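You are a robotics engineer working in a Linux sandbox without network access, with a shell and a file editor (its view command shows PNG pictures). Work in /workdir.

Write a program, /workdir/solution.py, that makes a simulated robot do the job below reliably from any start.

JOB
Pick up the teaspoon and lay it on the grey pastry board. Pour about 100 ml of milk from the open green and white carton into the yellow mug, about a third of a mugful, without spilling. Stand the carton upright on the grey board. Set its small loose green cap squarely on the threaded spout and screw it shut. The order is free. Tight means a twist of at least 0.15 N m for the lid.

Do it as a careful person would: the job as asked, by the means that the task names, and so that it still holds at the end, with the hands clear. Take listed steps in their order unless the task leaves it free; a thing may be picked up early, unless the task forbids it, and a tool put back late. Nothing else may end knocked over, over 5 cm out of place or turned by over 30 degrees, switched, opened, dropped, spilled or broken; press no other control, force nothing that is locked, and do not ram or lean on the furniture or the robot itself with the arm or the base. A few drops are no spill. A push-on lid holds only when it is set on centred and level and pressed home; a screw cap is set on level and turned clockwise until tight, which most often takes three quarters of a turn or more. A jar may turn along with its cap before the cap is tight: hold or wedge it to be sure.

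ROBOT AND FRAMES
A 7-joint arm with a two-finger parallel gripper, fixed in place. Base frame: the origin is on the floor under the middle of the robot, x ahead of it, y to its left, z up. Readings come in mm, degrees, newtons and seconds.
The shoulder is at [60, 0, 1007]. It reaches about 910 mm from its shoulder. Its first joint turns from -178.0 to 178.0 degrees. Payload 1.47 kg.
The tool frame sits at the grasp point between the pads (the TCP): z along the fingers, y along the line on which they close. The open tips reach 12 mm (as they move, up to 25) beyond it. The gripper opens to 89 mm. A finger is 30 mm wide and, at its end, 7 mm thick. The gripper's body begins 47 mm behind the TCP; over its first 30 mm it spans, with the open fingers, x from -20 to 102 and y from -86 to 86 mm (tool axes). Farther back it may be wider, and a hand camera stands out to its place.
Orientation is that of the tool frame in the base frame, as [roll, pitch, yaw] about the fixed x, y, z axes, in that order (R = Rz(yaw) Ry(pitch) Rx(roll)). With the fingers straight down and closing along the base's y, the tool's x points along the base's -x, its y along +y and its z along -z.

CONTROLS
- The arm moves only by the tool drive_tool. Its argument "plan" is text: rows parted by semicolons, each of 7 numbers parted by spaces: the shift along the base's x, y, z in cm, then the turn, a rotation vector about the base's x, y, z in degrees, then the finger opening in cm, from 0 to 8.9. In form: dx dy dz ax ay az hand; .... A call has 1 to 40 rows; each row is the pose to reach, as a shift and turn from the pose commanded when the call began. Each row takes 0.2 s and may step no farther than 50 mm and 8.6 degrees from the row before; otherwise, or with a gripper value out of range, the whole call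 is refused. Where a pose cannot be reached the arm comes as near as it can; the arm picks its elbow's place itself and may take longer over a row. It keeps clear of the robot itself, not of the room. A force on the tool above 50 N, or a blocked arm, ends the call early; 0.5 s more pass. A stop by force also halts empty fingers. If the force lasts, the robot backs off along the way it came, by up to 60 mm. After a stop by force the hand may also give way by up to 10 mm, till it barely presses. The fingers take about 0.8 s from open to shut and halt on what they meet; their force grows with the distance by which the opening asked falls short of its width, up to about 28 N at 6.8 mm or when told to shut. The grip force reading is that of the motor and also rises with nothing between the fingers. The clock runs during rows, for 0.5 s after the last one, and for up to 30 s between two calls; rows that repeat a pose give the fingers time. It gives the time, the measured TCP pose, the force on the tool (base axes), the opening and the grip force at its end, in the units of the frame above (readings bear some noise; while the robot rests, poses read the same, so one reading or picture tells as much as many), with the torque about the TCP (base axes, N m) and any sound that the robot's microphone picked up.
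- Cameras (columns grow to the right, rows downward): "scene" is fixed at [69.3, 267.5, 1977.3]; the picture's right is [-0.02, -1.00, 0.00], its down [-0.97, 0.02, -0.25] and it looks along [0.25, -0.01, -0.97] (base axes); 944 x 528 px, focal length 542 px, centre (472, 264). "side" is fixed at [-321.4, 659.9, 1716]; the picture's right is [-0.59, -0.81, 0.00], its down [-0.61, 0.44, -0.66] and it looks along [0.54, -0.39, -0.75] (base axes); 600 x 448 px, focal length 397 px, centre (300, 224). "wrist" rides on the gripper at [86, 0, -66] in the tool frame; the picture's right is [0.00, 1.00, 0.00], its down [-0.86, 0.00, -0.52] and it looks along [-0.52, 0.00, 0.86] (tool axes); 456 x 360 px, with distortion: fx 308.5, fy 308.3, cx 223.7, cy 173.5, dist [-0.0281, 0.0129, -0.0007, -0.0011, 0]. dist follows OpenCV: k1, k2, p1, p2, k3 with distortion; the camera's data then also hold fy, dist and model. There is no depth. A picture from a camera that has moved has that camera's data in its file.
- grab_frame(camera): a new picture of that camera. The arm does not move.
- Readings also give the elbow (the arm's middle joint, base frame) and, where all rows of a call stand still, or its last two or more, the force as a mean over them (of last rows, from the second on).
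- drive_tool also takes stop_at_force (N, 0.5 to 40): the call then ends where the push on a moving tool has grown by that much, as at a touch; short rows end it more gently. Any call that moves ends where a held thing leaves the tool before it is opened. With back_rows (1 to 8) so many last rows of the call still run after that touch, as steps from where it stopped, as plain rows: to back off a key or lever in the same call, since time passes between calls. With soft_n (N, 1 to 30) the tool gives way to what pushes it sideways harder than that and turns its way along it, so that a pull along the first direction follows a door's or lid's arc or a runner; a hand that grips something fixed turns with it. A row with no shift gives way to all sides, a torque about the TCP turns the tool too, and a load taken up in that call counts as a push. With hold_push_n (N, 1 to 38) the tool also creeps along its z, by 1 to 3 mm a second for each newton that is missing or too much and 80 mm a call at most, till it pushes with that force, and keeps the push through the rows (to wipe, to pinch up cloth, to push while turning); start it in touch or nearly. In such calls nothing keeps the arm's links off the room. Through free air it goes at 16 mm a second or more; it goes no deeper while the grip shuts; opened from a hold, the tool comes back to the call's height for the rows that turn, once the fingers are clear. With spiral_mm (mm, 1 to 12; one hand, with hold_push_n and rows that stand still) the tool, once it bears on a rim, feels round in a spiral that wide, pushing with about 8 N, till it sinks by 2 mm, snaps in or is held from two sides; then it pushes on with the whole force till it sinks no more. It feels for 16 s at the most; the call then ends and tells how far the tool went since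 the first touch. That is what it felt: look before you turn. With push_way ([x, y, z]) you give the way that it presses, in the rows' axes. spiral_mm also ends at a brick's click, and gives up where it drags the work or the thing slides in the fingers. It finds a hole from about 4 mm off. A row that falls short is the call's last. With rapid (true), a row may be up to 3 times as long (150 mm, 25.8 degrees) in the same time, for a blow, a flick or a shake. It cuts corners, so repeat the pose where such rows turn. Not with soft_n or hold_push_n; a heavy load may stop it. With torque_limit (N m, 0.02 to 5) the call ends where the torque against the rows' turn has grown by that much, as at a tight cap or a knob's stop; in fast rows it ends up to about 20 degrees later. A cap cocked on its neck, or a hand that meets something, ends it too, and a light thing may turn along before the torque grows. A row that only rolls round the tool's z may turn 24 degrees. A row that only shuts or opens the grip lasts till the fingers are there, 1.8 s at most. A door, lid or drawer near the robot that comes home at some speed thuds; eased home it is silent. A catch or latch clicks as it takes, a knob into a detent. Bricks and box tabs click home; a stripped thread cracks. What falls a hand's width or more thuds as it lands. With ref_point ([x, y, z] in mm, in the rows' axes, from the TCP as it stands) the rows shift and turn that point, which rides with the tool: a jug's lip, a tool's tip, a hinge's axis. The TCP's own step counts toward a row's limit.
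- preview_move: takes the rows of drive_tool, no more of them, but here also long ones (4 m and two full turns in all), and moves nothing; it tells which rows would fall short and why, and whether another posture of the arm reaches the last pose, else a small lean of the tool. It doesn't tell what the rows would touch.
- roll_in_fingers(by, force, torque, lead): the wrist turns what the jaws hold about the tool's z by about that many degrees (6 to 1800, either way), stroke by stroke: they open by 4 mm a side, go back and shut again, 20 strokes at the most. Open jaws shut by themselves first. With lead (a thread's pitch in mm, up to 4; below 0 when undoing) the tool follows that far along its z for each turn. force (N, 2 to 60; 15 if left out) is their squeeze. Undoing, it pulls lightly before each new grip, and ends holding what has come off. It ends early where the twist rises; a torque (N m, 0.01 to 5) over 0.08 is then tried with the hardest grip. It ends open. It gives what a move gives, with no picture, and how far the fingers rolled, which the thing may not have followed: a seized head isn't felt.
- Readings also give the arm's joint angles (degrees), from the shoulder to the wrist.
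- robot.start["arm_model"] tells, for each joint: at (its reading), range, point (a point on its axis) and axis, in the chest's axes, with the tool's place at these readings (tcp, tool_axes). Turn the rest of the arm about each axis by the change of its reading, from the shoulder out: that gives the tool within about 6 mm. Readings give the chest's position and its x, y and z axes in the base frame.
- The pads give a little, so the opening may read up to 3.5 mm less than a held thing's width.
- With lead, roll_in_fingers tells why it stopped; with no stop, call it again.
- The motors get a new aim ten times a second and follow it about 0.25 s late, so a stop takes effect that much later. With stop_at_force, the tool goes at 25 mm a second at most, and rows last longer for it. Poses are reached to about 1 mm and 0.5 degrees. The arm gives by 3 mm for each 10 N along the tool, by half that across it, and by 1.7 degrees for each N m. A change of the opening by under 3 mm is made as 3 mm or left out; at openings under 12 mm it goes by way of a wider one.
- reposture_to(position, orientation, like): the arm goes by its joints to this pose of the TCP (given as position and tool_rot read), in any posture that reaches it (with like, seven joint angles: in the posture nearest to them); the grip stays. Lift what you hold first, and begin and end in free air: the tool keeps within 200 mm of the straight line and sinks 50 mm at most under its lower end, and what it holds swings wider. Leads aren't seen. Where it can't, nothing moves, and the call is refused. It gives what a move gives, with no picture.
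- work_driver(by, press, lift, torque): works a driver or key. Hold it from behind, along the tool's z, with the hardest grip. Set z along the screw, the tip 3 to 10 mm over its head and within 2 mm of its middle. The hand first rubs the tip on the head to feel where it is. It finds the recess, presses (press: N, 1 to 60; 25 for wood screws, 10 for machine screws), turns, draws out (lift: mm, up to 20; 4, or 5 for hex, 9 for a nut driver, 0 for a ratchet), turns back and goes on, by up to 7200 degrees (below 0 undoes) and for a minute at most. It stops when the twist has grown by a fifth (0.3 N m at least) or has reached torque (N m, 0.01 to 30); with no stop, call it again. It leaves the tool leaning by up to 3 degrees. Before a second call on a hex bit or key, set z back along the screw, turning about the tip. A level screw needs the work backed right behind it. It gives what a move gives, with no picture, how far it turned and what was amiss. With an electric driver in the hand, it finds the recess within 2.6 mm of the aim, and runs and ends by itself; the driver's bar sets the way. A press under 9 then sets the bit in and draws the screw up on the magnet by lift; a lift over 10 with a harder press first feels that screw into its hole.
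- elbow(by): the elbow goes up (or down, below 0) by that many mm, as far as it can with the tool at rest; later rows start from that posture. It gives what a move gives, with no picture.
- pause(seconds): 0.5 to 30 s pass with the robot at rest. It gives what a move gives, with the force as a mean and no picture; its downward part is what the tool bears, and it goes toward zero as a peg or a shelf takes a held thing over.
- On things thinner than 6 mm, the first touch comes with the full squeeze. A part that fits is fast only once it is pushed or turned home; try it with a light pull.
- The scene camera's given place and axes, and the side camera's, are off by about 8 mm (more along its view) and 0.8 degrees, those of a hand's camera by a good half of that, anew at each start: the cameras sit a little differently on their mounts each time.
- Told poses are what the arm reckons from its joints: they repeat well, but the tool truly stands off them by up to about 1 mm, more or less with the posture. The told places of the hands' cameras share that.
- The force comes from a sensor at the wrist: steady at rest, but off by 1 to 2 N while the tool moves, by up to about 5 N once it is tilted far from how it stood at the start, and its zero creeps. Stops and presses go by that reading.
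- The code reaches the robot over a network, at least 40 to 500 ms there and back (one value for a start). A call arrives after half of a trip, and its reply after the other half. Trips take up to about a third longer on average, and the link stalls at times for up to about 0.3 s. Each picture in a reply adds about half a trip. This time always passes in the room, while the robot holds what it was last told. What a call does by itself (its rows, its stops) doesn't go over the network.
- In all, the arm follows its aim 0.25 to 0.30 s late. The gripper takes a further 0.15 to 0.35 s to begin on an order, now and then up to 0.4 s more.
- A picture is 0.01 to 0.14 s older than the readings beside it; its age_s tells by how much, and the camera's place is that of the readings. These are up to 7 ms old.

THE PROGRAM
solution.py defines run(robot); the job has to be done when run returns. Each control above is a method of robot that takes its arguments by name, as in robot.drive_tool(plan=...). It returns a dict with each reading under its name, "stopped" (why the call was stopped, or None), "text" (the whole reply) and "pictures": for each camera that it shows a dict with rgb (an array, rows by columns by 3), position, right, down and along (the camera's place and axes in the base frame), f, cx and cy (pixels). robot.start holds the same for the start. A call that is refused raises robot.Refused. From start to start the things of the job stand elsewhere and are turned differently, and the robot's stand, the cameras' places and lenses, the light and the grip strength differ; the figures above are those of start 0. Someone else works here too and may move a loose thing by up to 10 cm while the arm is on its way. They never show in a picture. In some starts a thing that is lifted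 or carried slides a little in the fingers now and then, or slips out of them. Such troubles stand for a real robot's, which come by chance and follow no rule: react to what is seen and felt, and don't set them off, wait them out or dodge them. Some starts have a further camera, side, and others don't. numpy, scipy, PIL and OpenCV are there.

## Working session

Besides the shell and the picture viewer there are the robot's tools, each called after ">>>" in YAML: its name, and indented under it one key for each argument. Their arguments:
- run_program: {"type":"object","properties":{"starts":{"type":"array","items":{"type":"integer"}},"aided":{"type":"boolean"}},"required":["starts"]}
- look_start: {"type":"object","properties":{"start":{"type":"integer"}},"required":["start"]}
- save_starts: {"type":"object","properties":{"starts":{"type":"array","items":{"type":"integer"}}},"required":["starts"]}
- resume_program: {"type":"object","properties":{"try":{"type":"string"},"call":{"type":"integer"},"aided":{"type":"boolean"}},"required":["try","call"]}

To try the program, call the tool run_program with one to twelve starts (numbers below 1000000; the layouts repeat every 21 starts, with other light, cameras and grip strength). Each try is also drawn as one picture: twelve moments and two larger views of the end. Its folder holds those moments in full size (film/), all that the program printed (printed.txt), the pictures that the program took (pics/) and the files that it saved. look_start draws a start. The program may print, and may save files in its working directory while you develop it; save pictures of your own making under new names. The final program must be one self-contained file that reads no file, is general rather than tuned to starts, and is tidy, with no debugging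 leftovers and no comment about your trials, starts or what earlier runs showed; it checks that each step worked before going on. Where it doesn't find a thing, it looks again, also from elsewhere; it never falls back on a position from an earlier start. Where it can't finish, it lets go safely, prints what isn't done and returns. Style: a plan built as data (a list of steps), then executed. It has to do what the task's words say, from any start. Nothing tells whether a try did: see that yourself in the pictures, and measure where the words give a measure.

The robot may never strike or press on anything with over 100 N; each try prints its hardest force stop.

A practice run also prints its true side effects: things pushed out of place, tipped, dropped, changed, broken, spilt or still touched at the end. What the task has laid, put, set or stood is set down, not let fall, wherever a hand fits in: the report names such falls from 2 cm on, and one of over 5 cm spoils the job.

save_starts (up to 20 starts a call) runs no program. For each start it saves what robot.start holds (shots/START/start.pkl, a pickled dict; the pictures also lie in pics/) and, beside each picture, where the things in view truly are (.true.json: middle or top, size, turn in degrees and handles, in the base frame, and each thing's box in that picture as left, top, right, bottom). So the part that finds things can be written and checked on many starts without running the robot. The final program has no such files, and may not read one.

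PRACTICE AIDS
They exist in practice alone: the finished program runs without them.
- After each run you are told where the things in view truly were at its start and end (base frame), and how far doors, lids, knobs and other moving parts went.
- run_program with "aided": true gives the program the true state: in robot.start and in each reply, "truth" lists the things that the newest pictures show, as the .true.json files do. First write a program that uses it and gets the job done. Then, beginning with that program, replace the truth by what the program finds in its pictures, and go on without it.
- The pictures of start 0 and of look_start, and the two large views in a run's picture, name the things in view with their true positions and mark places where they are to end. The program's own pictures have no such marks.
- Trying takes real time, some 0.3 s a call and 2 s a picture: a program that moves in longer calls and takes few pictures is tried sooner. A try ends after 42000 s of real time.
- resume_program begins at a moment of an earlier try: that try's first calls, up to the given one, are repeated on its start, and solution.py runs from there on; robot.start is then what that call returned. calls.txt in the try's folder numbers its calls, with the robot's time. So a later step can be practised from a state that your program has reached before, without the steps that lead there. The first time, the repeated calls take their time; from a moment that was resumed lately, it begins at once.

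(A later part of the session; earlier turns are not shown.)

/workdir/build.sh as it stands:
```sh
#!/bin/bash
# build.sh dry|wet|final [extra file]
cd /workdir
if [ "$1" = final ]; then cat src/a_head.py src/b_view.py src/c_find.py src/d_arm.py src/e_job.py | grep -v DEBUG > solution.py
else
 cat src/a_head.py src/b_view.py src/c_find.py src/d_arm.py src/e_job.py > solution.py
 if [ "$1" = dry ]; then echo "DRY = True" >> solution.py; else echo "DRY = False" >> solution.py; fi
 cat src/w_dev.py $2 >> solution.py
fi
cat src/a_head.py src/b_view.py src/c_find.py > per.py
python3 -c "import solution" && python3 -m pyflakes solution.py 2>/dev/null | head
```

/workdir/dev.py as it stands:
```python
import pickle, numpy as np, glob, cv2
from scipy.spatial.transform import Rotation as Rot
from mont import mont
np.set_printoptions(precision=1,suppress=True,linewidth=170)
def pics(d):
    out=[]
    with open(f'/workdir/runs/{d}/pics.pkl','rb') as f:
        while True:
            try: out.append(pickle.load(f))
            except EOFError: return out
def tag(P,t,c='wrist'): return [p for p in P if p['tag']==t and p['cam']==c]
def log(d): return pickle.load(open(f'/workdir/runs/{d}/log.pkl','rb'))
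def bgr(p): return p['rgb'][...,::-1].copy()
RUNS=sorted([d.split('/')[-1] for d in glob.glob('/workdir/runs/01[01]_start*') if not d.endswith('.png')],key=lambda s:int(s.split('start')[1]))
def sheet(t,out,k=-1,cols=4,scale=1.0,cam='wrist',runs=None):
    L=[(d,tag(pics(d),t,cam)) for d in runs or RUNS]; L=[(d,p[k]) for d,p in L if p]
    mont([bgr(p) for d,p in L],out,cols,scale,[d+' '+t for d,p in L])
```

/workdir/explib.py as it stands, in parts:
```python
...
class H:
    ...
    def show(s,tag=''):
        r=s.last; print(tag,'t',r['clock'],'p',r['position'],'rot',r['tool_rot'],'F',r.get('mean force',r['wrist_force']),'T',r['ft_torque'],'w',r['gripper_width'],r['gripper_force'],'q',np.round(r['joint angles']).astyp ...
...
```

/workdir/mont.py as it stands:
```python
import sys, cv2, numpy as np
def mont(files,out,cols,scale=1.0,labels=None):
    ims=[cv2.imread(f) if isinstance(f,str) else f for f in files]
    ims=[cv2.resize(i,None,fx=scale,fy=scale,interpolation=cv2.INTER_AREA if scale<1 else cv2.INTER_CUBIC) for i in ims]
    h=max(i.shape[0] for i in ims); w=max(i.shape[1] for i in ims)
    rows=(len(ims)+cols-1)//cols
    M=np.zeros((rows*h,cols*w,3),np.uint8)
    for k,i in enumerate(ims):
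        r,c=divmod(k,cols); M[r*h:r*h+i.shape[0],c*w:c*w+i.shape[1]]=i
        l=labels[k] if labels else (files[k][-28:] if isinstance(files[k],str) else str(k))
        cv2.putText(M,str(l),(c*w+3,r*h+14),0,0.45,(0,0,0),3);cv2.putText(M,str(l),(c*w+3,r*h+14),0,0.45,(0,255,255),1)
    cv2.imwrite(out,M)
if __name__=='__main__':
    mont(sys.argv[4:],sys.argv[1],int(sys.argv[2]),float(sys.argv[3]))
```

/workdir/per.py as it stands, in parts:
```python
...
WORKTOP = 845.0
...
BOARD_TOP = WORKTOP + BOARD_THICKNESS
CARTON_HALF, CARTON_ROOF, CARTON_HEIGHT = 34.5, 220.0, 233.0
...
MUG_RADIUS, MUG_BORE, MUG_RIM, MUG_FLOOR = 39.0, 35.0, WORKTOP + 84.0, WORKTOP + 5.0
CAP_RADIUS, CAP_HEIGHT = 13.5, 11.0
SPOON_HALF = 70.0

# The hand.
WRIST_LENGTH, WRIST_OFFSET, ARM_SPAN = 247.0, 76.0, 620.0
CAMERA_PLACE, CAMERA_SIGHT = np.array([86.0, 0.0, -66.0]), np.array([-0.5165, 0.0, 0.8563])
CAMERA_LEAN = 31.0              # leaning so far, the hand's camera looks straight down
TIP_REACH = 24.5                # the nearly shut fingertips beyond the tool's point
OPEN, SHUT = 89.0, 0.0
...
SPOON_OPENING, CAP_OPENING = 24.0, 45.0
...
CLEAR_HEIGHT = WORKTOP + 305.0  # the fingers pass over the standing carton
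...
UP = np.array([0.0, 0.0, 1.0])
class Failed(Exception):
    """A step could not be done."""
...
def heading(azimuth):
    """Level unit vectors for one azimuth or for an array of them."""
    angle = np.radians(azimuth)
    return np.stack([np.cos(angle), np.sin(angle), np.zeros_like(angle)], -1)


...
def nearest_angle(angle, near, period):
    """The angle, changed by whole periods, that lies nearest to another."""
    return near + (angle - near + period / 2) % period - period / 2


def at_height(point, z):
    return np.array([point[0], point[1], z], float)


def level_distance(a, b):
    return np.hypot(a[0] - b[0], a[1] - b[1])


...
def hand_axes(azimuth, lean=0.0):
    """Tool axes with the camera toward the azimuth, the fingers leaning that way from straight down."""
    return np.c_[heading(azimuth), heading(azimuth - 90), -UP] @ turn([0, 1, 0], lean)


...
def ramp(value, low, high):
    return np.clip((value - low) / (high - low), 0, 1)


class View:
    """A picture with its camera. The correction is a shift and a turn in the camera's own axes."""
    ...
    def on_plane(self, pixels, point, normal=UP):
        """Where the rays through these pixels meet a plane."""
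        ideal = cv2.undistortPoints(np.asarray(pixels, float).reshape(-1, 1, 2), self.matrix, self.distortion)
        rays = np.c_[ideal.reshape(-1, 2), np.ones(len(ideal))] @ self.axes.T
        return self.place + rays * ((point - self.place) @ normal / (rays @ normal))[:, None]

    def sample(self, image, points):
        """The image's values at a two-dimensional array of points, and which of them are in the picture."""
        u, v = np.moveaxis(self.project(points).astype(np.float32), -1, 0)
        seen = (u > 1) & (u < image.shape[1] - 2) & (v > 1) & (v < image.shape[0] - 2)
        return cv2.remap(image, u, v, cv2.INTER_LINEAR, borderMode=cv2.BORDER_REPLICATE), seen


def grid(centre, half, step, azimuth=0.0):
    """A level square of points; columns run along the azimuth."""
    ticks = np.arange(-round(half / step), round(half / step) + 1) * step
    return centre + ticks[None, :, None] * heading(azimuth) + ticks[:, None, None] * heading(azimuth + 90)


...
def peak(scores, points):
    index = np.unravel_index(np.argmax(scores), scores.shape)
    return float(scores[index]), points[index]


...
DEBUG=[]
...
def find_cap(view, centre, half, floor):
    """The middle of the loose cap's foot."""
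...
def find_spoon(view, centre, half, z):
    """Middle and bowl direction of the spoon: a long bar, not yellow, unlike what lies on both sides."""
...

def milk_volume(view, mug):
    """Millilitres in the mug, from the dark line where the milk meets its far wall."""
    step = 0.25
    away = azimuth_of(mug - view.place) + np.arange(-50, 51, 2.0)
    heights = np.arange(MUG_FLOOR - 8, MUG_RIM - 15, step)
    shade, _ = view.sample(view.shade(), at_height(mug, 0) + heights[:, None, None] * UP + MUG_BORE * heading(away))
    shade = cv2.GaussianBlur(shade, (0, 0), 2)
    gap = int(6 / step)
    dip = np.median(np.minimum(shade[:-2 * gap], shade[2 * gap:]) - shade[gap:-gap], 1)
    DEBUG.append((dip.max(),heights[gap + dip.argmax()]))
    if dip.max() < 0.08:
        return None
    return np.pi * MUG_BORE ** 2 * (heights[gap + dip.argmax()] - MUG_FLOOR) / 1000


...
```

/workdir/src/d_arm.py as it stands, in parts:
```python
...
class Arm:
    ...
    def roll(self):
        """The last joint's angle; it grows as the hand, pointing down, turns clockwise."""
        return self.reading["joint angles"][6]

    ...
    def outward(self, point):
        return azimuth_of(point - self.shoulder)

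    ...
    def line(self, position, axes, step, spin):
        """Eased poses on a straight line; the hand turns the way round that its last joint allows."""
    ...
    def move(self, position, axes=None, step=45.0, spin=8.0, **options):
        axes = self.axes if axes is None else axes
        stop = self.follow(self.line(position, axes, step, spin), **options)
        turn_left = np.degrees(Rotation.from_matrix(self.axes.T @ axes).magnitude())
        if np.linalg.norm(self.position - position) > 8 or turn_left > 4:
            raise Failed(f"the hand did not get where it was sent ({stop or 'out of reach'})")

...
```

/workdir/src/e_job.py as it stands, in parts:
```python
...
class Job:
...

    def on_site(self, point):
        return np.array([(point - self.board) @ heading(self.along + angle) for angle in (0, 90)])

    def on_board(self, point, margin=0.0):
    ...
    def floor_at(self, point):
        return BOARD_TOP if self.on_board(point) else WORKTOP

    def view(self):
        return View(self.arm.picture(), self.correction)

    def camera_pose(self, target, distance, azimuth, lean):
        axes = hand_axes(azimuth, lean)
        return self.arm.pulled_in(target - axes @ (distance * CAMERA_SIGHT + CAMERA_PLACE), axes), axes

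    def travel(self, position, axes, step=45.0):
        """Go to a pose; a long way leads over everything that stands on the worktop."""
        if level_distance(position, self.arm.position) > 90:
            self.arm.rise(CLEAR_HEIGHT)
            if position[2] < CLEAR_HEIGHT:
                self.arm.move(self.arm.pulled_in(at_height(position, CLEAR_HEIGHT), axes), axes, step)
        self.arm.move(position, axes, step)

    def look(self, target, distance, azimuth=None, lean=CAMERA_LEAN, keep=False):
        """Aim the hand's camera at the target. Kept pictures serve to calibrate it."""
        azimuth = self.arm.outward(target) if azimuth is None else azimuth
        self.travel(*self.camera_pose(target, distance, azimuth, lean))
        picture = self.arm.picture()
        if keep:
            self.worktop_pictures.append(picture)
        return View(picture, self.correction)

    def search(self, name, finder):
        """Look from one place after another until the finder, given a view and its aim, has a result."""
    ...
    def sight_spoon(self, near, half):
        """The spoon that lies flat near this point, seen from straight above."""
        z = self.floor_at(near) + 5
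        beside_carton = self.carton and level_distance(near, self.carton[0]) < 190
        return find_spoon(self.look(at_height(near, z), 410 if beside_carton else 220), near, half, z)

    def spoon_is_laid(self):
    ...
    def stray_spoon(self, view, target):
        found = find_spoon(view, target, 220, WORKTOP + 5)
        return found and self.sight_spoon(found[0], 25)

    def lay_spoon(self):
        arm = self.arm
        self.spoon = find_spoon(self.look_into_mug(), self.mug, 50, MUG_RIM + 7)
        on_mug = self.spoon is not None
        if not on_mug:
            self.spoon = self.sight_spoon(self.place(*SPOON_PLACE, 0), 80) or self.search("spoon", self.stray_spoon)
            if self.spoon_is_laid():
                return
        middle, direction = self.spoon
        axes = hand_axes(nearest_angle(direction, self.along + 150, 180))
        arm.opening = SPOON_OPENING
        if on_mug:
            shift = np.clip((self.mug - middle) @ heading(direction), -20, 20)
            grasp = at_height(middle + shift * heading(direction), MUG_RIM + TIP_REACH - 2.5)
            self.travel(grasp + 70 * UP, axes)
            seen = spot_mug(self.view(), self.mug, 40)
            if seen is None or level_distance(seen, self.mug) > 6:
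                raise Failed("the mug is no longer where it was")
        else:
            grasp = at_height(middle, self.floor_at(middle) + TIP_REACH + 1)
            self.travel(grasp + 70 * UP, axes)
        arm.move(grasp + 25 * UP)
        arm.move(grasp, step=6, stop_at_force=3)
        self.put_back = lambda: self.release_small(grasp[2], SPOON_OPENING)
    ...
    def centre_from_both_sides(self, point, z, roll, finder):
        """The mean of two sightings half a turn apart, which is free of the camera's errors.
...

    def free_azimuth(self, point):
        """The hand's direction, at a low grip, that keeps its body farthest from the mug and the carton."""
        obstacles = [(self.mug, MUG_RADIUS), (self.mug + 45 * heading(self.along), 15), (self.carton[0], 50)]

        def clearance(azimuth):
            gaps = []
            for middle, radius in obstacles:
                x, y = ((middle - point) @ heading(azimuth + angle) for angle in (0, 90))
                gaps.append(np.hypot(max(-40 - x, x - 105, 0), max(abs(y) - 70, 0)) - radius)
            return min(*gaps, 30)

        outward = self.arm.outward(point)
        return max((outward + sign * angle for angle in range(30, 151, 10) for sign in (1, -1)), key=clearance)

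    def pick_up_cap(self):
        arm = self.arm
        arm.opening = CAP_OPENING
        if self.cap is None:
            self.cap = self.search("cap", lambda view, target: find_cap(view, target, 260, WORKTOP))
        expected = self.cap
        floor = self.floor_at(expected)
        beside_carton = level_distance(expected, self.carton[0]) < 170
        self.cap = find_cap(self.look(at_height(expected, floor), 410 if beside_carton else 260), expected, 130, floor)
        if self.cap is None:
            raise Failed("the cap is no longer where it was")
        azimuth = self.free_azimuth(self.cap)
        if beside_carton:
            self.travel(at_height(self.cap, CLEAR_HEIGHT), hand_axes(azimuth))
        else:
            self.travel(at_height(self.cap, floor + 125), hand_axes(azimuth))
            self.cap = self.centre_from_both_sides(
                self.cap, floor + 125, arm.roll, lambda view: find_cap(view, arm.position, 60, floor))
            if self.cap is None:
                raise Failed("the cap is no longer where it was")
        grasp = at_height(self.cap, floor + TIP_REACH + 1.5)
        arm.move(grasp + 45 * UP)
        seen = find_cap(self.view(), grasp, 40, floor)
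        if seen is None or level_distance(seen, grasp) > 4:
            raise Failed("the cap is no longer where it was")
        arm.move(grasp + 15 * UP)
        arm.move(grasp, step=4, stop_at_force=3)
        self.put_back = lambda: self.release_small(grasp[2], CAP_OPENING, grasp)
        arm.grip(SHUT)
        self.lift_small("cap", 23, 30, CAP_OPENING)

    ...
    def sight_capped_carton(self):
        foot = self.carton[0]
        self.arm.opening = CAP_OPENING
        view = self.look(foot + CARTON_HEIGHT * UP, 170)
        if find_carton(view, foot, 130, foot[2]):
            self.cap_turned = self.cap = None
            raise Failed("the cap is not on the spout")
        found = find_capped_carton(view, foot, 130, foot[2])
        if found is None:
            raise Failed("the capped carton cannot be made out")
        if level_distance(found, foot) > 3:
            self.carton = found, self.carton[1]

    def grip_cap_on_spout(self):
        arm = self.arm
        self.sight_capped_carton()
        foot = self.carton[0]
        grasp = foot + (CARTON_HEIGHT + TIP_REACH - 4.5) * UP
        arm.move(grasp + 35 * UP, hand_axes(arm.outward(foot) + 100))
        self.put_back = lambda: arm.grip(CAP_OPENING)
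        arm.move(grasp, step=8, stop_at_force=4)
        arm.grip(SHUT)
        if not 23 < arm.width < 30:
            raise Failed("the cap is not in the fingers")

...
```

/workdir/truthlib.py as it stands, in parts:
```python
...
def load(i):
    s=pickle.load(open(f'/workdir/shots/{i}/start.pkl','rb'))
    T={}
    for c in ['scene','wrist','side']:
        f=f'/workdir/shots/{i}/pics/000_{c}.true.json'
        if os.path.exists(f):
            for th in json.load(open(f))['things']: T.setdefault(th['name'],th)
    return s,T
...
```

>>> run_program:
  starts: [0,14]
  aided: true

```text
start 0: the program ran to its end; ended at 449 s after 182 calls; force stops 4, the hardest at 61 N; side effects: none; picture: runs/013_start0/film.png
truly, at the start (base frame, mm): teaspoon middle [562.0, 209.0, 935.0], turned -45.0 degrees; pastry board middle [205.0, 481.0, 848.0], turned -45.0 degrees; milk carton middle [475.0, 321.0, 961.0], turned 50.0 degrees; mug middle [575.0, 196.0, 887.0], turned -45.0 degrees; lid middle [438.0, 127.0, 850.0], turned -45.0 degrees
truly, at the end (base frame, mm): teaspoon middle [153.0, 538.0, 859.0], turned -45.0 degrees; pastry board middle [205.0, 481.0, 848.0], turned -45.0 degrees; milk carton middle [290.0, 363.0, 968.0], turned 65.0 degrees; mug middle [606.0, 266.0, 887.0], turned -43.0 degrees; bread box lid middle [486.0, 545.0, 983.0], turned to -0.0 degrees (shut 0.0, open 92.0); bread box middle [487.0, 545.0, 902.0], turned -42.0 degrees; slice of bread middle [427.0, 597.0, 856.0]; lid middle [438.0, 127.0, 850.0], turned -45.0 degrees; wine cart drawer middle [369.0, 410.0, 754.0], slid to 0.0 (shut 0.0, open 328.0); oil bottle middle [290.0, 721.0, 989.0], turned -53.0 degrees; whisk middle [596.0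, 823.0, 1252.0], turned -90.0 degrees
truly, parts that move: bread box lid turns from 0 (shut) to 92 (open) degrees: -0 at the start, -0 to 10.3 on the way, -0 at the end; wine cart drawer slides from 0 (shut) to 328 (open) mm: 0 at the start, 0 to 0 on the way, 0 at the end; lazy susan top turns from 0 (shut) to 360 (open) degrees: -0 at the start, -0 to -0 on the way, -0 at the end
ktop ok carton [-0.5  0.4] mug [0.7 0.2] 
[29 65s] stand the carton on the board ok carton [-0.2 -0. ] mug [0.7 0.2] 
lay the spoon on the board: the spoon does not lie on the board
  stop 81 move<travel<lay_spoon stopped in row 18: the force on the tool passed its limit at 57 N (the readings are from after the stop); the 
lay the spoon on the board: the hand did not get where it was sent (stopped in row 18: the force on the tool passed its limit at 57 N (the readings are from after the stop); the commanded pose is now the measured one)
  stop 82 move<rise<let_go stopped in row 3: the held thing left the tool; the commanded pose is now the measured one
lay the spoon on the board: the hand did not get where it was sent (stopped in row 3: the held thing left the tool; the commanded pose is now the measured one)
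  stop 116 move<travel<lay_spoon stopped in row 19: the force on the tool passed its limit at 61 N (the readings are from after the stop); the 
lay the spoon on the board: the hand did not get where it was sent (stopped in row 19: the force on the tool passed its limit at 61 N (the readings are from after the stop); the commanded pose is now the measured one)
  stop 117 move<rise<let_go stopped in row 4: the held thing left the tool; the commanded pose is now the measured one
lay the spoon on the board: the hand did not get where it was sent (stopped in row 4: the held thing left the tool; the commanded pose is now the measured one)
  stop 155 move<travel<look<sight_spoon<stray_spoon<search<lay_spoon stopped in row 7: the force on the tool passed its limit at 56 N (the readings are from after the stop); the c
  heard 155 move<travel<look<sight_spoon<stray_spoon<search<lay_spoon thud
lay the spoon on the board: the hand did not get where it was sent (stopped in row 7: the force on the tool passed its limit at 56 N (the readings are from after the stop); the commanded pose is now the measured one)
  stop 181 move<travel<look<sight_spoon<stray_spoon<search<lay_spoon stopped in row 7: the force on the tool passed its limit at 57 N (the readings are from after the stop); the c
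lay the spoon on the board: the hand did not get where it was sent (stopped in row 7: the force on the tool passed its limit at 57 N (the readings are from after the stop); the commanded pose is now the measured one)
[182 449s] lay the spoon on the board FAILED carton [-0.2 -0. ] mug [ 0.4 -0.6] 
not done: lay the spoon on the board; pour the milk; screw the cap on; check the result

start 14: the program ran to its end; ended at 412 s after 179 calls; force stops 4, the hardest at 67 N; side effects: none; picture: runs/013_start14/film.png
truly, at the start (base frame, mm): teaspoon middle [597.0, 245.0, 935.0], turned -45.0 degrees; pastry board middle [209.0, 501.0, 848.0], turned 135.0 degrees; milk carton middle [437.0, 266.0, 961.0], turned -125.0 degrees; mug middle [611.0, 231.0, 887.0], turned -45.0 degrees
truly, at the end (base frame, mm): teaspoon middle [166.0, 558.0, 859.0], turned -46.0 degrees; pastry board middle [209.0, 501.0, 848.0], turned 135.0 degrees; milk carton middle [305.0, 384.0, 968.0], turned -115.0 degrees; mug middle [648.0, 288.0, 887.0], turned -42.0 degrees; bread box lid middle [522.0, 619.0, 983.0], turned to -0.0 degrees (shut 0.0, open 92.0); bread box middle [522.0, 619.0, 902.0], turned -45.0 degrees; oil bottle middle [326.0, 756.0, 989.0], turned -53.0 degrees; slice of bread middle [464.0, 674.0, 856.0]; oil bottle middle [343.0, 847.0, 961.0], turned -45.0 degrees; whisk middle [631.0, 858.0, 1252.0], turned -90.0 degrees; wine cart drawer middle [404.0, 445.0, 754.0], slid to 0.0 (shut 0.0, open 328.0); turner middle [562.0, 898.0, 1251.0], turned -150.0 degrees; oil bottle middle [313.0, 878.0, 961.0], turned -45.0 degrees
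truly, parts that move: bread box lid turns from 0 (shut) to 92 (open) degrees: -0 at the start, -0 to -0 on the way, -0 at the end; wine cart drawer slides from 0 (shut) to 328 (open) mm: 0 at the start, 0 to 0 on the way, 0 at the end
[3 5s] find the board ok 
[11 23s] survey the worktop ok carton [0.8 0.2] mug [ 1.4 -0.8] 
[28 58s] stand the carton on the board ok carton [0.6 0.1] mug [ 1.4 -0.8] 
lay the spoon on the board: the spoon does not lie on the board
  stop 79 move<travel<look<sight_spoon<stray_spoon<search<lay_spoon stopped in row 7: the force on the tool passed its limit at 63 N (the readings are from after the stop); the c
lay the spoon on the board: the hand did not get where it was sent (stopped in row 7: the force on the tool passed its limit at 63 N (the readings are from after the stop); the commanded pose is now the measured one)
  stop 108 move<travel<look<sight_spoon<stray_spoon<search<lay_spoon stopped in row 7: the force on the tool passed its limit at 65 N (the readings are from after the stop); the c
lay the spoon on the board: the hand did not get where it was sent (stopped in row 7: the force on the tool passed its limit at 65 N (the readings are from after the stop); the commanded pose is now the measured one)
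  !! moved mug [32. 48.  0.] call 128 move<travel<look<sight_spoon<stray_spoon<search<lay_spoon
  !! moved mug [4. 7. 0.] call 130 move<rise<travel<look<search<lay_spoon
  stop 142 move<travel<look<sight_spoon<stray_spoon<search<lay_spoon stopped in row 7: the force on the tool passed its limit at 66 N (the readings are from after the stop); the c
lay the spoon on the board: the hand did not get where it was sent (stopped in row 7: the force on the tool passed its limit at 66 N (the readings are from after the stop); the commanded pose is now the measured one)
  stop 143 move<rise<let_go stopped in row 3: the held thing left the tool; the commanded pose is now the measured one
lay the spoon on the board: the hand did not get where it was sent (stopped in row 3: the held thing left the tool; the commanded pose is now the measured one)
  stop 178 move<travel<look<sight_spoon<stray_spoon<search<lay_spoon stopped in row 7: the force on the tool passed its limit at 67 N (the readings are from after the stop); the c
lay the spoon on the board: the hand did not get where it was sent (stopped in row 7: the force on the tool passed its limit at 67 N (the readings are from after the stop); the commanded pose is now the measured one)
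[179 412s] lay the spoon on the board FAILED carton [0.6 0.1] mug [ 1.8 -0.6] 
not done: lay the spoon on the board; pour the milk; screw the cap on; check the result
```

```bash
cd /workdir; cat > show.py <<'EOF'
import sys
from dev import *
d=sys.argv[1]; P=pics(d)
sel=[p for p in P if (len(sys.argv)<3 or any(a in p['tag'] for a in sys.argv[2].split(',')))]
a,b=(int(sys.argv[3]),int(sys.argv[4])) if len(sys.argv)>4 else (0,12)
sel=sel[a:b]
for p in sel: print(p['n'],p['cam'],p['tag'],p['tcp'])
mont([cv2.resize(bgr(p),(456,360)) if p['cam']!='wrist' else bgr(p) for p in sel],'v/show.png',4,1.0 if len(sel)<=8 else 0.85,[f"{p['n']} {p['tag']}" for p in sel])
EOF
python3 show.py 013_start0 lay_spoon 0 12; python3 - <<'EOF'
from dev import *
for l in log('013_start0')[29:85]:
    r=l['r']; print(l['n'],l['stack'][:60],r.get('position'),[np.round(np.hstack(d),2) if isinstance(d,tuple) and not isinstance(d[0],str) else d for d in l['debug']][-2:])
EOF
```

```text
32 wrist look<look_into_mug<lay_spoon [524.9, 194.4, 1017.6]
34 wrist view<lay_spoon [561.4, 209.3, 1021.1]
47 wrist look<sight_spoon<check_spoon<lay_spoon [145.7, 498.1, 976.3]
51 wrist look<look_into_mug<lay_spoon [524.7, 193.3, 1018.4]
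55 wrist look<sight_spoon<lay_spoon [145.6, 497.1, 976.3]
58 wrist look<search<lay_spoon [464.5, 183.5, 1224.3]
60 wrist look<search<lay_spoon [531.2, 222.6, 1223.3]
62 wrist look<search<lay_spoon [519.4, 156.0, 1191.4]
65 wrist look<sight_spoon<stray_spoon<search<lay_spoon [315.3, 97.8, 968.9]
68 wrist look<search<lay_spoon [432.1, 314.8, 1176.0]
70 wrist look<search<lay_spoon [371.9, 190.0, 1264.0]
72 wrist look<search<lay_spoon [497.3, 151.5, 1260.5]
30 move<travel<look<look_into_mug<lay_spoon [526.3, 194.8, 1149.5] [np.float64(0.6639766054097656), array([1., 1.])]
31 move<travel<look<look_into_mug<lay_spoon [524.9, 194.4, 1017.6] []
32 look<look_into_mug<lay_spoon None []
33 move<travel<lay_spoon [561.4, 209.3, 1021.1] [('mug', np.float64(0.7888888888888889)), array([  0.9, 561.4, 208.6, 936. , 316. ])]
34 view<lay_spoon None []
35 move<lay_spoon [561.3, 208.3, 976.9] [0.5980437994003296]
36 move<lay_spoon [561.5, 208.0, 951.1] []
37 hold_still<grip<lay_spoon [561.4, 208.0, 951.0] []
38 lift_small<lay_spoon [561.0, 208.6, 995.8] []
39 move<rise<travel<lay_spoon [561.0, 208.7, 1150.2] []
40 move<travel<lay_spoon [152.7, 536.7, 1149.5] []
41 move<travel<lay_spoon [152.2, 536.2, 921.3] []
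42 move<travel<release_small<let_go<lay_spoon [153.1, 537.3, 902.4] []
43 lower_to_touch<set_down<release_small<let_go<lay_spoon [152.9, 537.4, 876.9] []
44 hold_still<grip<release_small<let_go<lay_spoon [153.0, 537.4, 877.1] []
45 move<rise<let_go<lay_spoon [152.7, 536.4, 1149.3] []
46 move<travel<look<sight_spoon<check_spoon<lay_spoon [145.7, 498.1, 976.3] []
47 look<sight_spoon<check_spoon<lay_spoon None []
48 move<rise<let_go [146.4, 497.6, 1150.0] [array([  0.6, 150.8, 540.7, 857. , 318. ])]
49 move<travel<look<look_into_mug<lay_spoon [525.2, 193.7, 1149.7] []
50 move<travel<look<look_into_mug<lay_spoon [524.7, 193.3, 1018.4] []
51 look<look_into_mug<lay_spoon None []
52 move<rise<travel<look<sight_spoon<lay_spoon [524.6, 194.0, 1150.6] [('mug', np.float64(0.8888888888888888)), array([  0.6, 549.1, 190.2, 936. , 156. ])]
53 move<travel<look<sight_spoon<lay_spoon [145.6, 498.0, 1149.3] []
54 move<travel<look<sight_spoon<lay_spoon [145.6, 497.1, 976.3] []
55 look<sight_spoon<lay_spoon None []
56 move<rise<travel<look<search<lay_spoon [145.5, 497.3, 1149.6] [array([  0.6, 150.8, 540.7, 857. , 318. ])]
57 move<travel<look<search<lay_spoon [464.5, 183.5, 1224.3] []
58 look<search<lay_spoon None []
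59 move<travel<look<search<lay_spoon [531.2, 222.6, 1223.3] [array([  0.6, 605.4, 202.1, 850. , 296. ])]
60 look<search<lay_spoon None []
61 move<travel<look<search<lay_spoon [519.4, 156.0, 1191.4] [array([  0.5, 545. , 248.4, 850. , 170. ])]
62 look<search<lay_spoon None []
63 move<travel<look<sight_spoon<stray_spoon<search<lay_spoon [315.1, 99.1, 1149.9] [array([  0.7, 351.9, 112.9, 850. , 136. ])]
64 move<travel<look<sight_spoon<stray_spoon<search<lay_spoon [315.3, 97.8, 968.9] []
65 look<sight_spoon<stray_spoon<search<lay_spoon None []
66 move<rise<travel<look<search<lay_spoon [315.3, 98.8, 1150.0] [array([  0.5, 327.9, 114.8, 850. , 134. ])]
67 move<travel<look<search<lay_spoon [432.1, 314.8, 1176.0] []
68 look<search<lay_spoon None []
69 move<travel<look<search<lay_spoon [371.9, 190.0, 1264.0] [array([  0.6, 519.4, 416. , 850. , 314. ])]
70 look<search<lay_spoon None []
71 move<travel<look<search<lay_spoon [497.3, 151.5, 1260.5] [array([  0.6, 325.1, 129.4, 850. , 316. ])]
72 look<search<lay_spoon None []
73 move<travel<look<sight_spoon<stray_spoon<search<lay_spoon [316.0, 96.1, 1149.5] [array([  0.7, 353.6, 108.9, 850. , 134. ])]
74 move<travel<look<sight_spoon<stray_spoon<search<lay_spoon [317.1, 94.1, 969.4] []
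75 look<sight_spoon<stray_spoon<search<lay_spoon None []
76 move<rise<travel<look<search<lay_spoon [316.8, 94.6, 1150.7] [array([  0.5, 377.4, 112.4, 850. , 140. ])]
77 move<travel<look<search<lay_spoon [287.7, 332.3, 1243.4] []
78 look<search<lay_spoon None []
79 move<travel<look<sight_spoon<stray_spoon<search<lay_spoon [378.3, 459.4, 1158.8] [array([  0.9, 399.4, 491.3, 850. , 314. ])]
80 look<sight_spoon<stray_spoon<search<lay_spoon None []
81 move<travel<lay_spoon [399.6, 468.7, 1002.1] [array([  0.7, 398.4, 467.2, 850. , 316. ])]
82 move<rise<let_go [398.3, 467.9, 1050.5] []
83 move<rise<travel<look<look_into_mug<lay_spoon [395.2, 463.7, 1149.9] []
84 move<travel<look<look_into_mug<lay_spoon [525.7, 193.5, 1150.1] []
85 move<travel<look<look_into_mug<lay_spoon [525.1, 193.2, 1018.0] []
```

View /workdir/v/show.png

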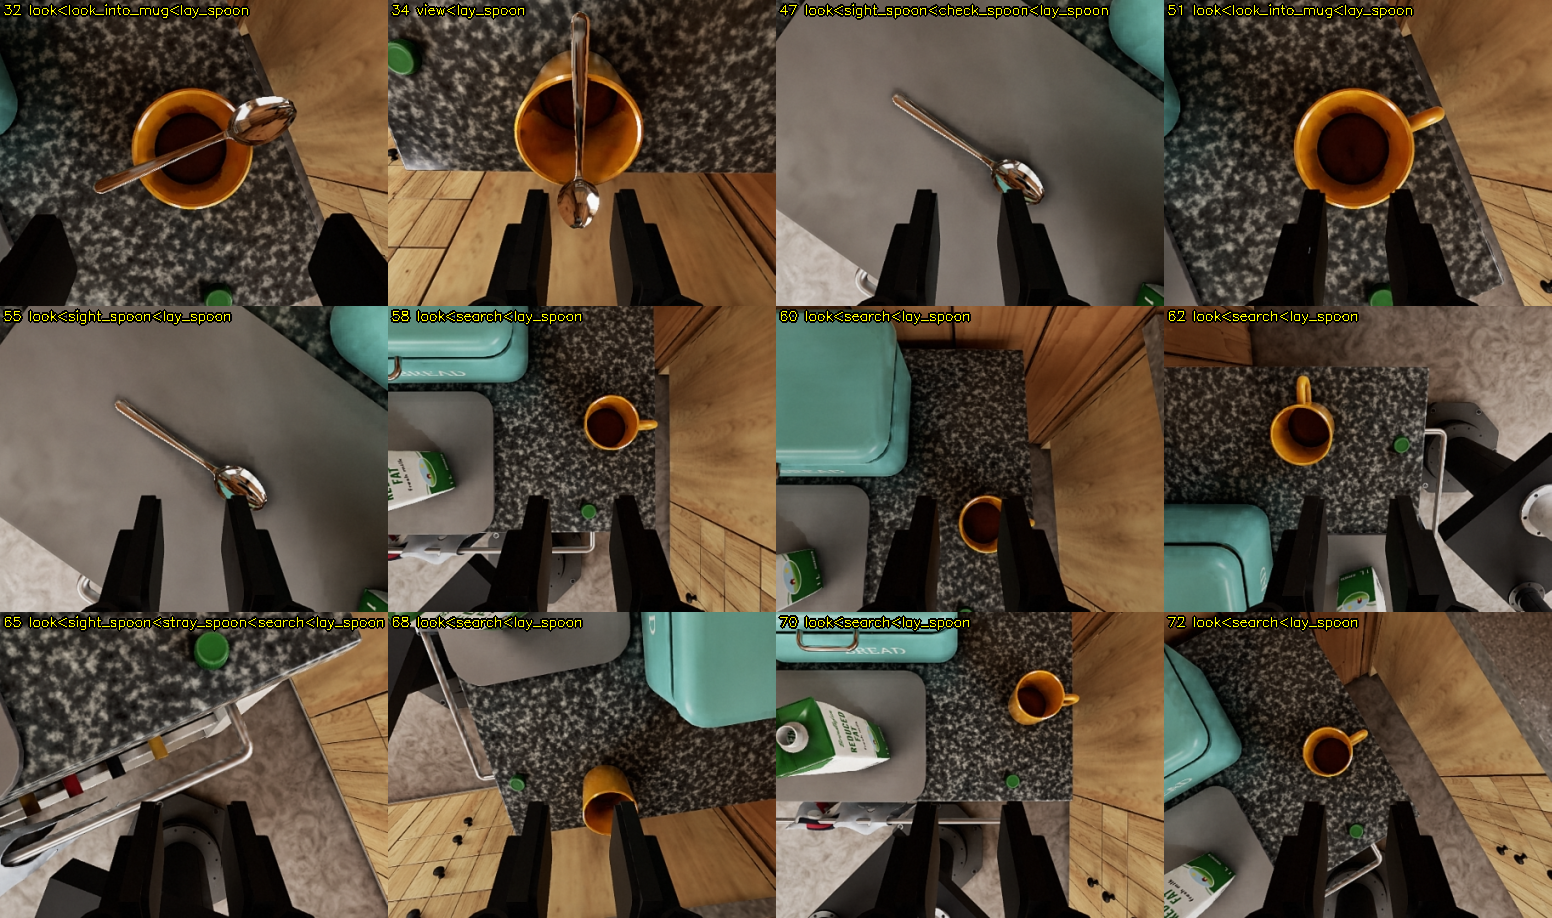

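```bash
cd /workdir; cat > t_sp2.py <<'EOF'
import sys
from dev import *
import per
from per import *
def find_spoon2(view, centre, half, z, lo=7, k=3.0):
    step = 2
    colour = cv2.cvtColor(view.colour() / 255, cv2.COLOR_RGB2Lab) * np.float32([0.5, 1, 1])
    shade = view.shade()
    grain = cv2.medianBlur((400*np.abs(shade - cv2.GaussianBlur(shade, (0, 0), 4))).clip(0,255).astype(np.uint8), 61).astype(np.float32)
    need = np.clip(grain*k/4, lo, 20)
    best = (0.0, None, None)
    for azimuth in np.arange(0, 180, 2.0):
        points = grid(at_height(centre, z), half + SPOON_HALF + 20, step, azimuth)
        values, seen = view.sample(colour, points)
        nd,_=view.sample(need,points)
        values = cv2.blur(values, (7, 1))
        steel = seen * (1 - ramp(values[..., 2], 38, 50))
        def ridge(colours, gap):
            sides = [np.linalg.norm(colours - np.roll(colours, shift, 0), axis=2) for shift in (gap, -gap)]
            return np.minimum(np.minimum(*sides) / nd, 1)
        handle, bowl = (cv2.blur(ridge(values, gap // step) * steel, (5, width)) for gap, width in ((10, 3), (20, 7)))
        near = np.linalg.norm(points[..., :2] - centre[:2], axis=2) <= half
        for sign in (1, -1):
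            parts = [np.roll(handle, -sign * along // step, 1) for along in range(-60, 25, 14)]
            parts += [np.roll(bowl, -sign * along // step, 1) for along in (42, 56)]
            whole = np.exp(np.mean(np.log(np.array(parts) + 0.02), 0))
            score, place = peak((whole - 0.1 * np.roll(handle, sign * 82 // step, 1)) * near, points)
            if score > best[0]:
                best = (score, place, azimuth + 90 - 90 * sign)
    return best,grain
for d in ['013_start0','013_start14']:
    for p in pics(d):
        if p['cam']=='wrist' and ('sight_spoon' in p['tag'] or 'look_into' in p['tag']) and p['n']<82:
            v=View(p); c=v.on_plane([[p['cx'],p['cy']]],np.array([0,0,857 if 'sight' in p['tag'] else 936]))[0]
            b,g=find_spoon2(v,c,60,c[2]); s=p['truth']['teaspoon']
            print(d,p['n'],p['tag'][:40],'%.2f'%b[0],(b[1]-s['centre'])[:2],b[2],'grain',g[170,220],np.percentile(g,[10,50,90]))
EOF
python3 t_sp2.py
```

```text
013_start0 32 look<look_into_mug<lay_spoon 0.83 [-11.7   7.7] 316.0 grain 24.0 [ 7. 61. 77.]
013_start0 47 look<sight_spoon<check_spoon<lay_spoon 0.81 [-6.   2.8] 316.0 grain 15.0 [ 1.  2. 26.]
013_start0 51 look<look_into_mug<lay_spoon 0.59 [ 431.6 -366.5] 346.0 grain 11.0 [ 6. 52. 77.]
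013_start0 55 look<sight_spoon<lay_spoon 0.82 [-5.   2.7] 314.0 grain 16.0 [ 1.  2. 28.]
013_start0 65 look<sight_spoon<stray_spoon<search<lay_ 0.56 [ 249.6 -446. ] 146.0 grain 27.0 [14. 33. 69.]
013_start0 75 look<sight_spoon<stray_spoon<search<lay_ 0.57 [ 254.6 -449.1] 144.0 grain 28.0 [14. 32. 70.]
013_start0 80 look<sight_spoon<stray_spoon<search<lay_ 0.88 [213.4 -42.8] 134.0 grain 5.0 [ 1.  4. 65.]
013_start14 31 look<look_into_mug<lay_spoon 0.89 [ 8.3 -0.2] 316.0 grain 38.0 [ 7. 52. 67.]
013_start14 46 look<sight_spoon<check_spoon<lay_spoon 0.80 [-0.5  6.8] 316.0 grain 11.0 [ 3.  5. 39.]
013_start14 50 look<look_into_mug<lay_spoon 0.57 [ 452.6 -345.7] 158.0 grain 18.0 [ 6. 48. 67.]
013_start14 54 look<sight_spoon<lay_spoon 0.79 [-0.3  7.3] 316.0 grain 12.0 [ 3.  5. 39.]
013_start14 64 look<sight_spoon<stray_spoon<search<lay_ 0.64 [ 287.4 -442.2] 148.0 grain 27.0 [11. 36. 62.]
013_start14 74 look<sight_spoon<stray_spoon<search<lay_ 0.62 [ 200.6 -353.5] 314.0 grain 26.0 [10. 34. 60.]
```

```bash
cd /workdir; python3 - <<'EOF'
import re
def sub(f,a,b,cnt=1):
    s=open(f).read(); assert s.count(a)>=1,(f,a); assert cnt==0 or s.count(a)==cnt,(f,a,s.count(a)); open(f,'w').write(s.replace(a,b))
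A,C,E='src/a_head.py','src/c_find.py','src/e_job.py'
sub(A,'''SPOON_HALF = 70.0
''','''SPOON_HALF = 70.0

# Along and across the board, from its middle: the worktop's corners, and the bread box and the bottles
# behind the board as rounded boxes (middle, half sizes, rounding, top).
WORKTOP_CORNERS = (-305.0, -130.0), (530.0, 390.0)
FIXTURES = [((130, 235), (180, 125), 0, WORKTOP + 162), ((-170, 290), (70, 70), 35, WORKTOP + 290)]
''')
sub(A,'''TIP_REACH = 24.5 ''','''HAND_BALLS = np.array([(0, y, z, 20) for y in (-25, 25) for z in (0, -30)]  # x, y, z, radius in the tool's axes
                      + [(x, y, -70, 25) for x, y in ((0, -60), (0, 0), (0, 60), (45, 0), (80, -20), (80, 20))]
                      + [(0, 0, z, 60) for z in (-130, -190, -250)], float)
TIP_REACH = 24.5 ''')
s=open(C).read()
i=s.index('def find_spoon'); j=s.index('def milk_volume')
s=s[:i]+'''def find_spoon(view, centre, half, z, allowed=lambda points: True):
    """Middle and bowl direction of the spoon: a long bar, not yellow, unlike what lies on both sides."""
    step = 2
    colour, shade = cv2.cvtColor(view.colour() / 255, cv2.COLOR_RGB2Lab) * np.float32([0.5, 1, 1]), view.shade()
    grain = np.clip(300 * np.abs(shade - cv2.GaussianBlur(shade, (0, 0), 4)), 7, 20)
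    layers = np.dstack([colour, cv2.medianBlur(grain.astype(np.uint8), 61).astype(np.float32)])
    best = (0.0, None, None)
    for azimuth in np.arange(0, 180, 2.0):
        points = grid(at_height(centre, z), half + SPOON_HALF + 20, step, azimuth)
        values, seen = view.sample(layers, points)
        values = cv2.blur(values, (7, 1))
        steel = seen * (1 - ramp(values[..., 2], 38, 50))
        handle, bowl = (cv2.blur(ridge(values[..., :3], gap // step, values[..., 3]) * steel, (5, width))
                        for gap, width in ((10, 3), (20, 7)))
        near = (np.linalg.norm(points[..., :2] - centre[:2], axis=2) <= half) & allowed(points)
        for sign in (1, -1):
            parts = [np.roll(handle, -sign * along // step, 1) for along in range(-60, 25, 14)]
            parts += [np.roll(bowl, -sign * along // step, 1) for along in (42, 56)]
            whole = np.exp(np.mean(np.log(np.array(parts) + 0.02), 0))
            score, place = peak((whole - 0.1 * np.roll(handle, sign * 82 // step, 1)) * near, points)
            if score > best[0]:
                best = (score, place, azimuth + 90 - 90 * sign)
    DEBUG.append(('spoon', best[0]))
    return best[1:] if best[0] > 0.68 else None


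def ridge(colours, gap, enough):
    """From 0 to 1, how far each colour differs from those so many rows above and below it."""
    sides = [np.linalg.norm(colours - np.roll(colours, shift, 0), axis=2) for shift in (gap, -gap)]
    return np.minimum(np.minimum(*sides) / enough, 1)


'''+s[j:]
open(C,'w').write(s)

sub(E,'''    def on_site(self, point):
        return np.array([(point - self.board) @ heading(self.along + angle) for angle in (0, 90)])
''','''    def on_site(self, points):
        return (points - self.board) @ heading(self.along + np.array([0, 90])).T
''')
sub(E,'''    def view(self):
''','''    def gaps(self, points, boxes):
        """How far each point is beside or above the nearest of these rounded boxes."""
        sites = self.on_site(points)
        return np.min([np.maximum(np.linalg.norm(np.maximum(np.abs(sites - middle) - half, 0), axis=-1) - rounding,
                                  points[..., 2] - top) for middle, half, rounding, top in boxes], 0)

    def on_open_worktop(self, points):
        sites = self.on_site(points)
        inside = ((sites > WORKTOP_CORNERS[0]) & (sites < WORKTOP_CORNERS[1])).all(-1)
        return inside & (self.gaps(points, FIXTURES) > 20)

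    def clearance(self, position, axes):
        """How far the hand, in this pose, keeps from all that is known to stand on the worktop."""
        boxes = list(FIXTURES)
        if self.mug is not None:
            boxes += [(self.on_site(self.mug), 0, MUG_RADIUS, MUG_RIM),
                      (self.on_site(self.mug) + (55, 0), (15, 0), 8, MUG_RIM)]
        if self.carton:
            boxes += [(self.on_site(self.carton[0]), 0, 1.42 * CARTON_HALF, BOARD_TOP + CARTON_HEIGHT)]
        return np.min(self.gaps(position + HAND_BALLS[:, :3] @ axes.T, boxes) - HAND_BALLS[:, 3])

    def freest_axes(self, position, azimuths):
        """The hand straight down, in the first of these directions that leaves it room enough."""
        axes = max(map(hand_axes, azimuths), key=lambda axes: min(self.clearance(position, axes), 25))
        if self.clearance(position, axes) < 0:
            raise Failed("there is no room for the hand")
        return axes

    def view(self):
''')
sub(E,'''        """Go to a pose; a long way leads over everything that stands on the worktop."""
        if level_distance(position, self.arm.position) > 90:
''','''        """Go to a pose; a long or narrow way leads over everything that stands on the worktop."""
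        if (level_distance(position, self.arm.position) > 90
                or min(self.clearance(*pose) for pose in self.arm.line(position, axes, 20, 10)) < 10):
''')
sub(E,'''        """Aim the hand's camera at the target. Kept pictures serve to calibrate it."""
        azimuth = self.arm.outward(target) if azimuth is None else azimuth
        self.travel(*self.camera_pose(target, distance, azimuth, lean))
''','''        """Aim the empty hand's camera at the target, from as near as there is room.
        Kept pictures serve to calibrate it."""
        azimuth = self.arm.outward(target) if azimuth is None else azimuth
        poses = [self.camera_pose(target, distance + more, azimuth, lean) for more in range(0, 400, 30)]
        self.arm.opening = OPEN
        self.travel(*next((pose for pose in poses if self.clearance(*pose) > 25), poses[-1]))
''')
sub(E,'''        beside_carton = self.carton and level_distance(near, self.carton[0]) < 190
        return find_spoon(self.look(at_height(near, z), 410 if beside_carton else 220), near, half, z)
''','''        return find_spoon(self.look(at_height(near, z), 230), near, half, z, self.on_open_worktop)
''')
sub(E,"found = find_spoon(view, target, 220, WORKTOP + 5)","found = find_spoon(view, target, 220, WORKTOP + 5, self.on_open_worktop)")
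sub(E,'''        axes = hand_axes(nearest_angle(direction, self.along + 150, 180))
        arm.opening = SPOON_OPENING
''','''        azimuth = nearest_angle(direction, self.along + 150, 180)
        arm.opening = SPOON_OPENING
''')
sub(E,'''            self.travel(grasp + 70 * UP, axes)
            seen = spot_mug''','''            self.travel(grasp + 70 * UP, hand_axes(azimuth))
            seen = spot_mug''')
sub(E,'''            self.travel(grasp + 70 * UP, axes)
        arm.move(grasp + 25 * UP)''','''            self.travel(grasp + 70 * UP, self.freest_axes(grasp, (azimuth, azimuth + 180)))
        arm.move(grasp + 25 * UP)''')
s=open(E).read()
i=s.index('    def free_azimuth'); j=s.index('        arm.move(grasp + 45 * UP)\n        seen = find_cap')
s=s[:i]+'''    def pick_up_cap(self):
        arm = self.arm
        if self.cap is None:
            self.cap = self.search("cap", lambda view, target: find_cap(view, target, 260, WORKTOP))
        expected, self.cap = self.cap, None
        floor = self.floor_at(expected)
        cap = find_cap(self.look(at_height(expected, floor), 260), expected, 130, floor)
        if cap is None or not self.on_open_worktop(cap):
            raise Failed("the cap is no longer where it was")
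        grasp = at_height(cap, floor + TIP_REACH + 1.5)
        axes = self.freest_axes(grasp, [arm.outward(cap) + sign * angle
                                        for angle in range(30, 151, 10) for sign in (1, -1)])
        height = next((z for z in range(int(floor) + 125, int(CLEAR_HEIGHT), 30)
                       if all(self.clearance(at_height(cap, z), hand_axes(azimuth)) > 20
                              for azimuth in range(0, 360, 30))), CLEAR_HEIGHT)
        arm.opening = CAP_OPENING
        self.travel(at_height(cap, height), axes)
        self.cap = self.centre_from_both_sides(cap, height, arm.roll, lambda view: find_cap(view, cap, 60, floor))
        if self.cap is None:
            raise Failed("the cap is no longer where it was")
        grasp = at_height(self.cap, grasp[2])
'''+s[j:]
open(E,'w').write(s)
sub(E,'''        self.arm.opening = CAP_OPENING
        view = self.look(foot + CARTON_HEIGHT * UP, 170)''','''        view = self.look(foot + CARTON_HEIGHT * UP, 170)''')
sub(E,'''        arm.move(grasp + 35 * UP, hand_axes(arm.outward(foot) + 100))
''','''        arm.opening = CAP_OPENING
        arm.move(grasp + 35 * UP, hand_axes(arm.outward(foot) + 100))
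''')
EOF
./build.sh dry; python3 - <<'EOF'
from dev import *
import per
from per import *
fx=pickle.load(open('fixes.pkl','rb'))
for d in RUNS:
    P=pics(d); out=[]
    for t in ('mug','spoon'):
        for p in tag(P,t)[:1]:
            v=View(p); m=np.array(p['truth']['mug']['centre'],float)-19.5*heading(p['truth']['mug']['yaw'])
            find_spoon(v,m,50,936); out.append('%s %.2f'%(t,per.DEBUG[-1][1]))
    print(d,out)
EOF
```

```text
010_start0 ['mug 0.60', 'spoon 0.72']
011_start2 ['mug 0.57', 'spoon 0.69']
010_start3 ['mug 0.54', 'spoon 0.78']
011_start4 ['mug 0.58', 'spoon 0.74']
010_start5 ['mug 0.49', 'spoon 0.76']
011_start6 ['mug 0.55', 'spoon 0.79']
011_start7 ['mug 0.58', 'spoon 0.74']
011_start8 ['mug 0.95', 'spoon 0.76']
011_start9 ['mug 0.51', 'spoon 0.76']
011_start10 ['mug 0.50', 'spoon 0.79']
011_start11 ['mug 0.54', 'spoon 0.72']
011_start12 ['mug 0.57', 'spoon 0.72']
011_start13 ['mug 0.60', 'spoon 0.76']
011_start14 ['mug 0.57', 'spoon 0.75']
011_start15 ['mug 0.63', 'spoon 0.76']
010_start19 ['mug 0.50', 'spoon 0.75']
```

>>> run_program:
  starts: [0,14]
  aided: true

```text
start 0: the program ran to its end; ended at 331 s after 143 calls; force stops 0; side effects: none; picture: runs/014_start0/film.png
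truly, at the start (base frame, mm): teaspoon middle [562.0, 209.0, 935.0], turned -45.0 degrees; pastry board middle [205.0, 481.0, 848.0], turned -45.0 degrees; milk carton middle [475.0, 321.0, 961.0], turned 50.0 degrees; mug middle [575.0, 196.0, 887.0], turned -45.0 degrees; lid middle [438.0, 127.0, 850.0], turned -45.0 degrees
truly, at the end (base frame, mm): teaspoon middle [152.0, 537.0, 859.0], turned -46.0 degrees; pastry board middle [205.0, 481.0, 848.0], turned -45.0 degrees; milk carton middle [291.0, 365.0, 968.0], turned 31.0 degrees; mug middle [575.0, 196.0, 887.0], turned -45.0 degrees; lid middle [291.0, 365.0, 1083.0], turned -123.0 degrees; bread box lid middle [473.0, 566.0, 983.0], turned to -0.0 degrees (shut 0.0, open 92.0); bread box middle [474.0, 566.0, 902.0], turned -45.0 degrees; wine cart drawer middle [369.0, 410.0, 754.0], slid to 0.0 (shut 0.0, open 328.0); slice of bread middle [516.0, 523.0, 856.0]; oil bottle middle [290.0, 721.0, 989.0], turned -53.0 degrees; slice of bread middle [417.0, 622.0, 856.0]
truly, parts that move: bread box lid turns from 0 (shut) to 92 (open) degrees: -0 at the start, -0 to -0 on the way, -0 at the end; wine cart drawer slides from 0 (shut) to 328 (open) mm: 0 at the start, 0 to 0 on the way, 0 at the end
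[3 7s] find the board ok 
[11 26s] survey the worktop ok carton [-0.6  0.4] mug [0.7 0.3] 
[30 67s] stand the carton on the board ok carton [-0.5  0.3] mug [0.7 0.3] 
[50 115s] lay the spoon on the board ok carton [-0.5  0.3] mug [ 0.1 -1. ] spoon [-2.3  2.4] 
milk in the mug: about 100 ml
   milk [100.   29.7 100. ]
[98 207s] pour the milk ok carton [1.4 0.1] mug [-0.2 -0.8] spoon [-2.3  2.4] 
[137 317s] screw the cap on ok carton [-3.2 -1.7] mug [-0.2 -0.8] spoon [-2.3  2.4] turned 302
[143 331s] check the result ok carton [-0.1 -0.1] mug [-0.2 -0.8] spoon [-5.1  2.5] turned 302
all done

start 14: the program ran to its end; ended at 303 s after 140 calls; force stops 0; side effects: none; picture: runs/014_start14/film.png
truly, at the start (base frame, mm): teaspoon middle [597.0, 245.0, 935.0], turned -45.0 degrees; pastry board middle [209.0, 501.0, 848.0], turned 135.0 degrees; milk carton middle [437.0, 266.0, 961.0], turned -125.0 degrees; mug middle [611.0, 231.0, 887.0], turned -45.0 degrees
truly, at the end (base frame, mm): teaspoon middle [167.0, 558.0, 859.0], turned -45.0 degrees; pastry board middle [209.0, 501.0, 848.0], turned 135.0 degrees; milk carton middle [312.0, 389.0, 968.0], turned -145.0 degrees; mug middle [611.0, 231.0, 887.0], turned -45.0 degrees; lid middle [312.0, 389.0, 1083.0], turned -106.0 degrees; bread box lid middle [509.0, 601.0, 983.0], turned to -0.0 degrees (shut 0.0, open 92.0); wine cart drawer middle [404.0, 445.0, 754.0], slid to 0.0 (shut 0.0, open 328.0); bread box middle [509.0, 601.0, 902.0], turned -45.0 degrees; slice of bread middle [551.0, 558.0, 856.0]
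truly, parts that move: bread box lid turns from 0 (shut) to 92 (open) degrees: -0 at the start, -0 to -0 on the way, -0 at the end; wine cart drawer slides from 0 (shut) to 328 (open) mm: 0 at the start, 0 to 0 on the way, 0 at the end
[3 5s] find the board ok 
[11 24s] survey the worktop ok carton [0.8 0.2] mug [ 1.5 -0.7] 
[28 58s] stand the carton on the board ok carton [ 0.8 -0.2] mug [ 1.5 -0.7] 
[47 102s] lay the spoon on the board ok carton [ 0.8 -0.2] mug [ 1.1 -0.6] spoon [-1.1  2.8] 
milk in the mug: about 100 ml
   milk [100.    7.9 100. ]
[93 186s] pour the milk ok carton [1.8 0.2] mug [ 1.8 -0.8] spoon [-1.1  2.8] 
[133 290s] screw the cap on ok carton [-3.9 -2.2] mug [ 1.8 -0.8] spoon [-1.1  2.8] turned 290
[140 303s] check the result ok carton [1.3 0.1] mug [ 1.8 -0.8] spoon [-2.5  1.4] turned 290
all done
```

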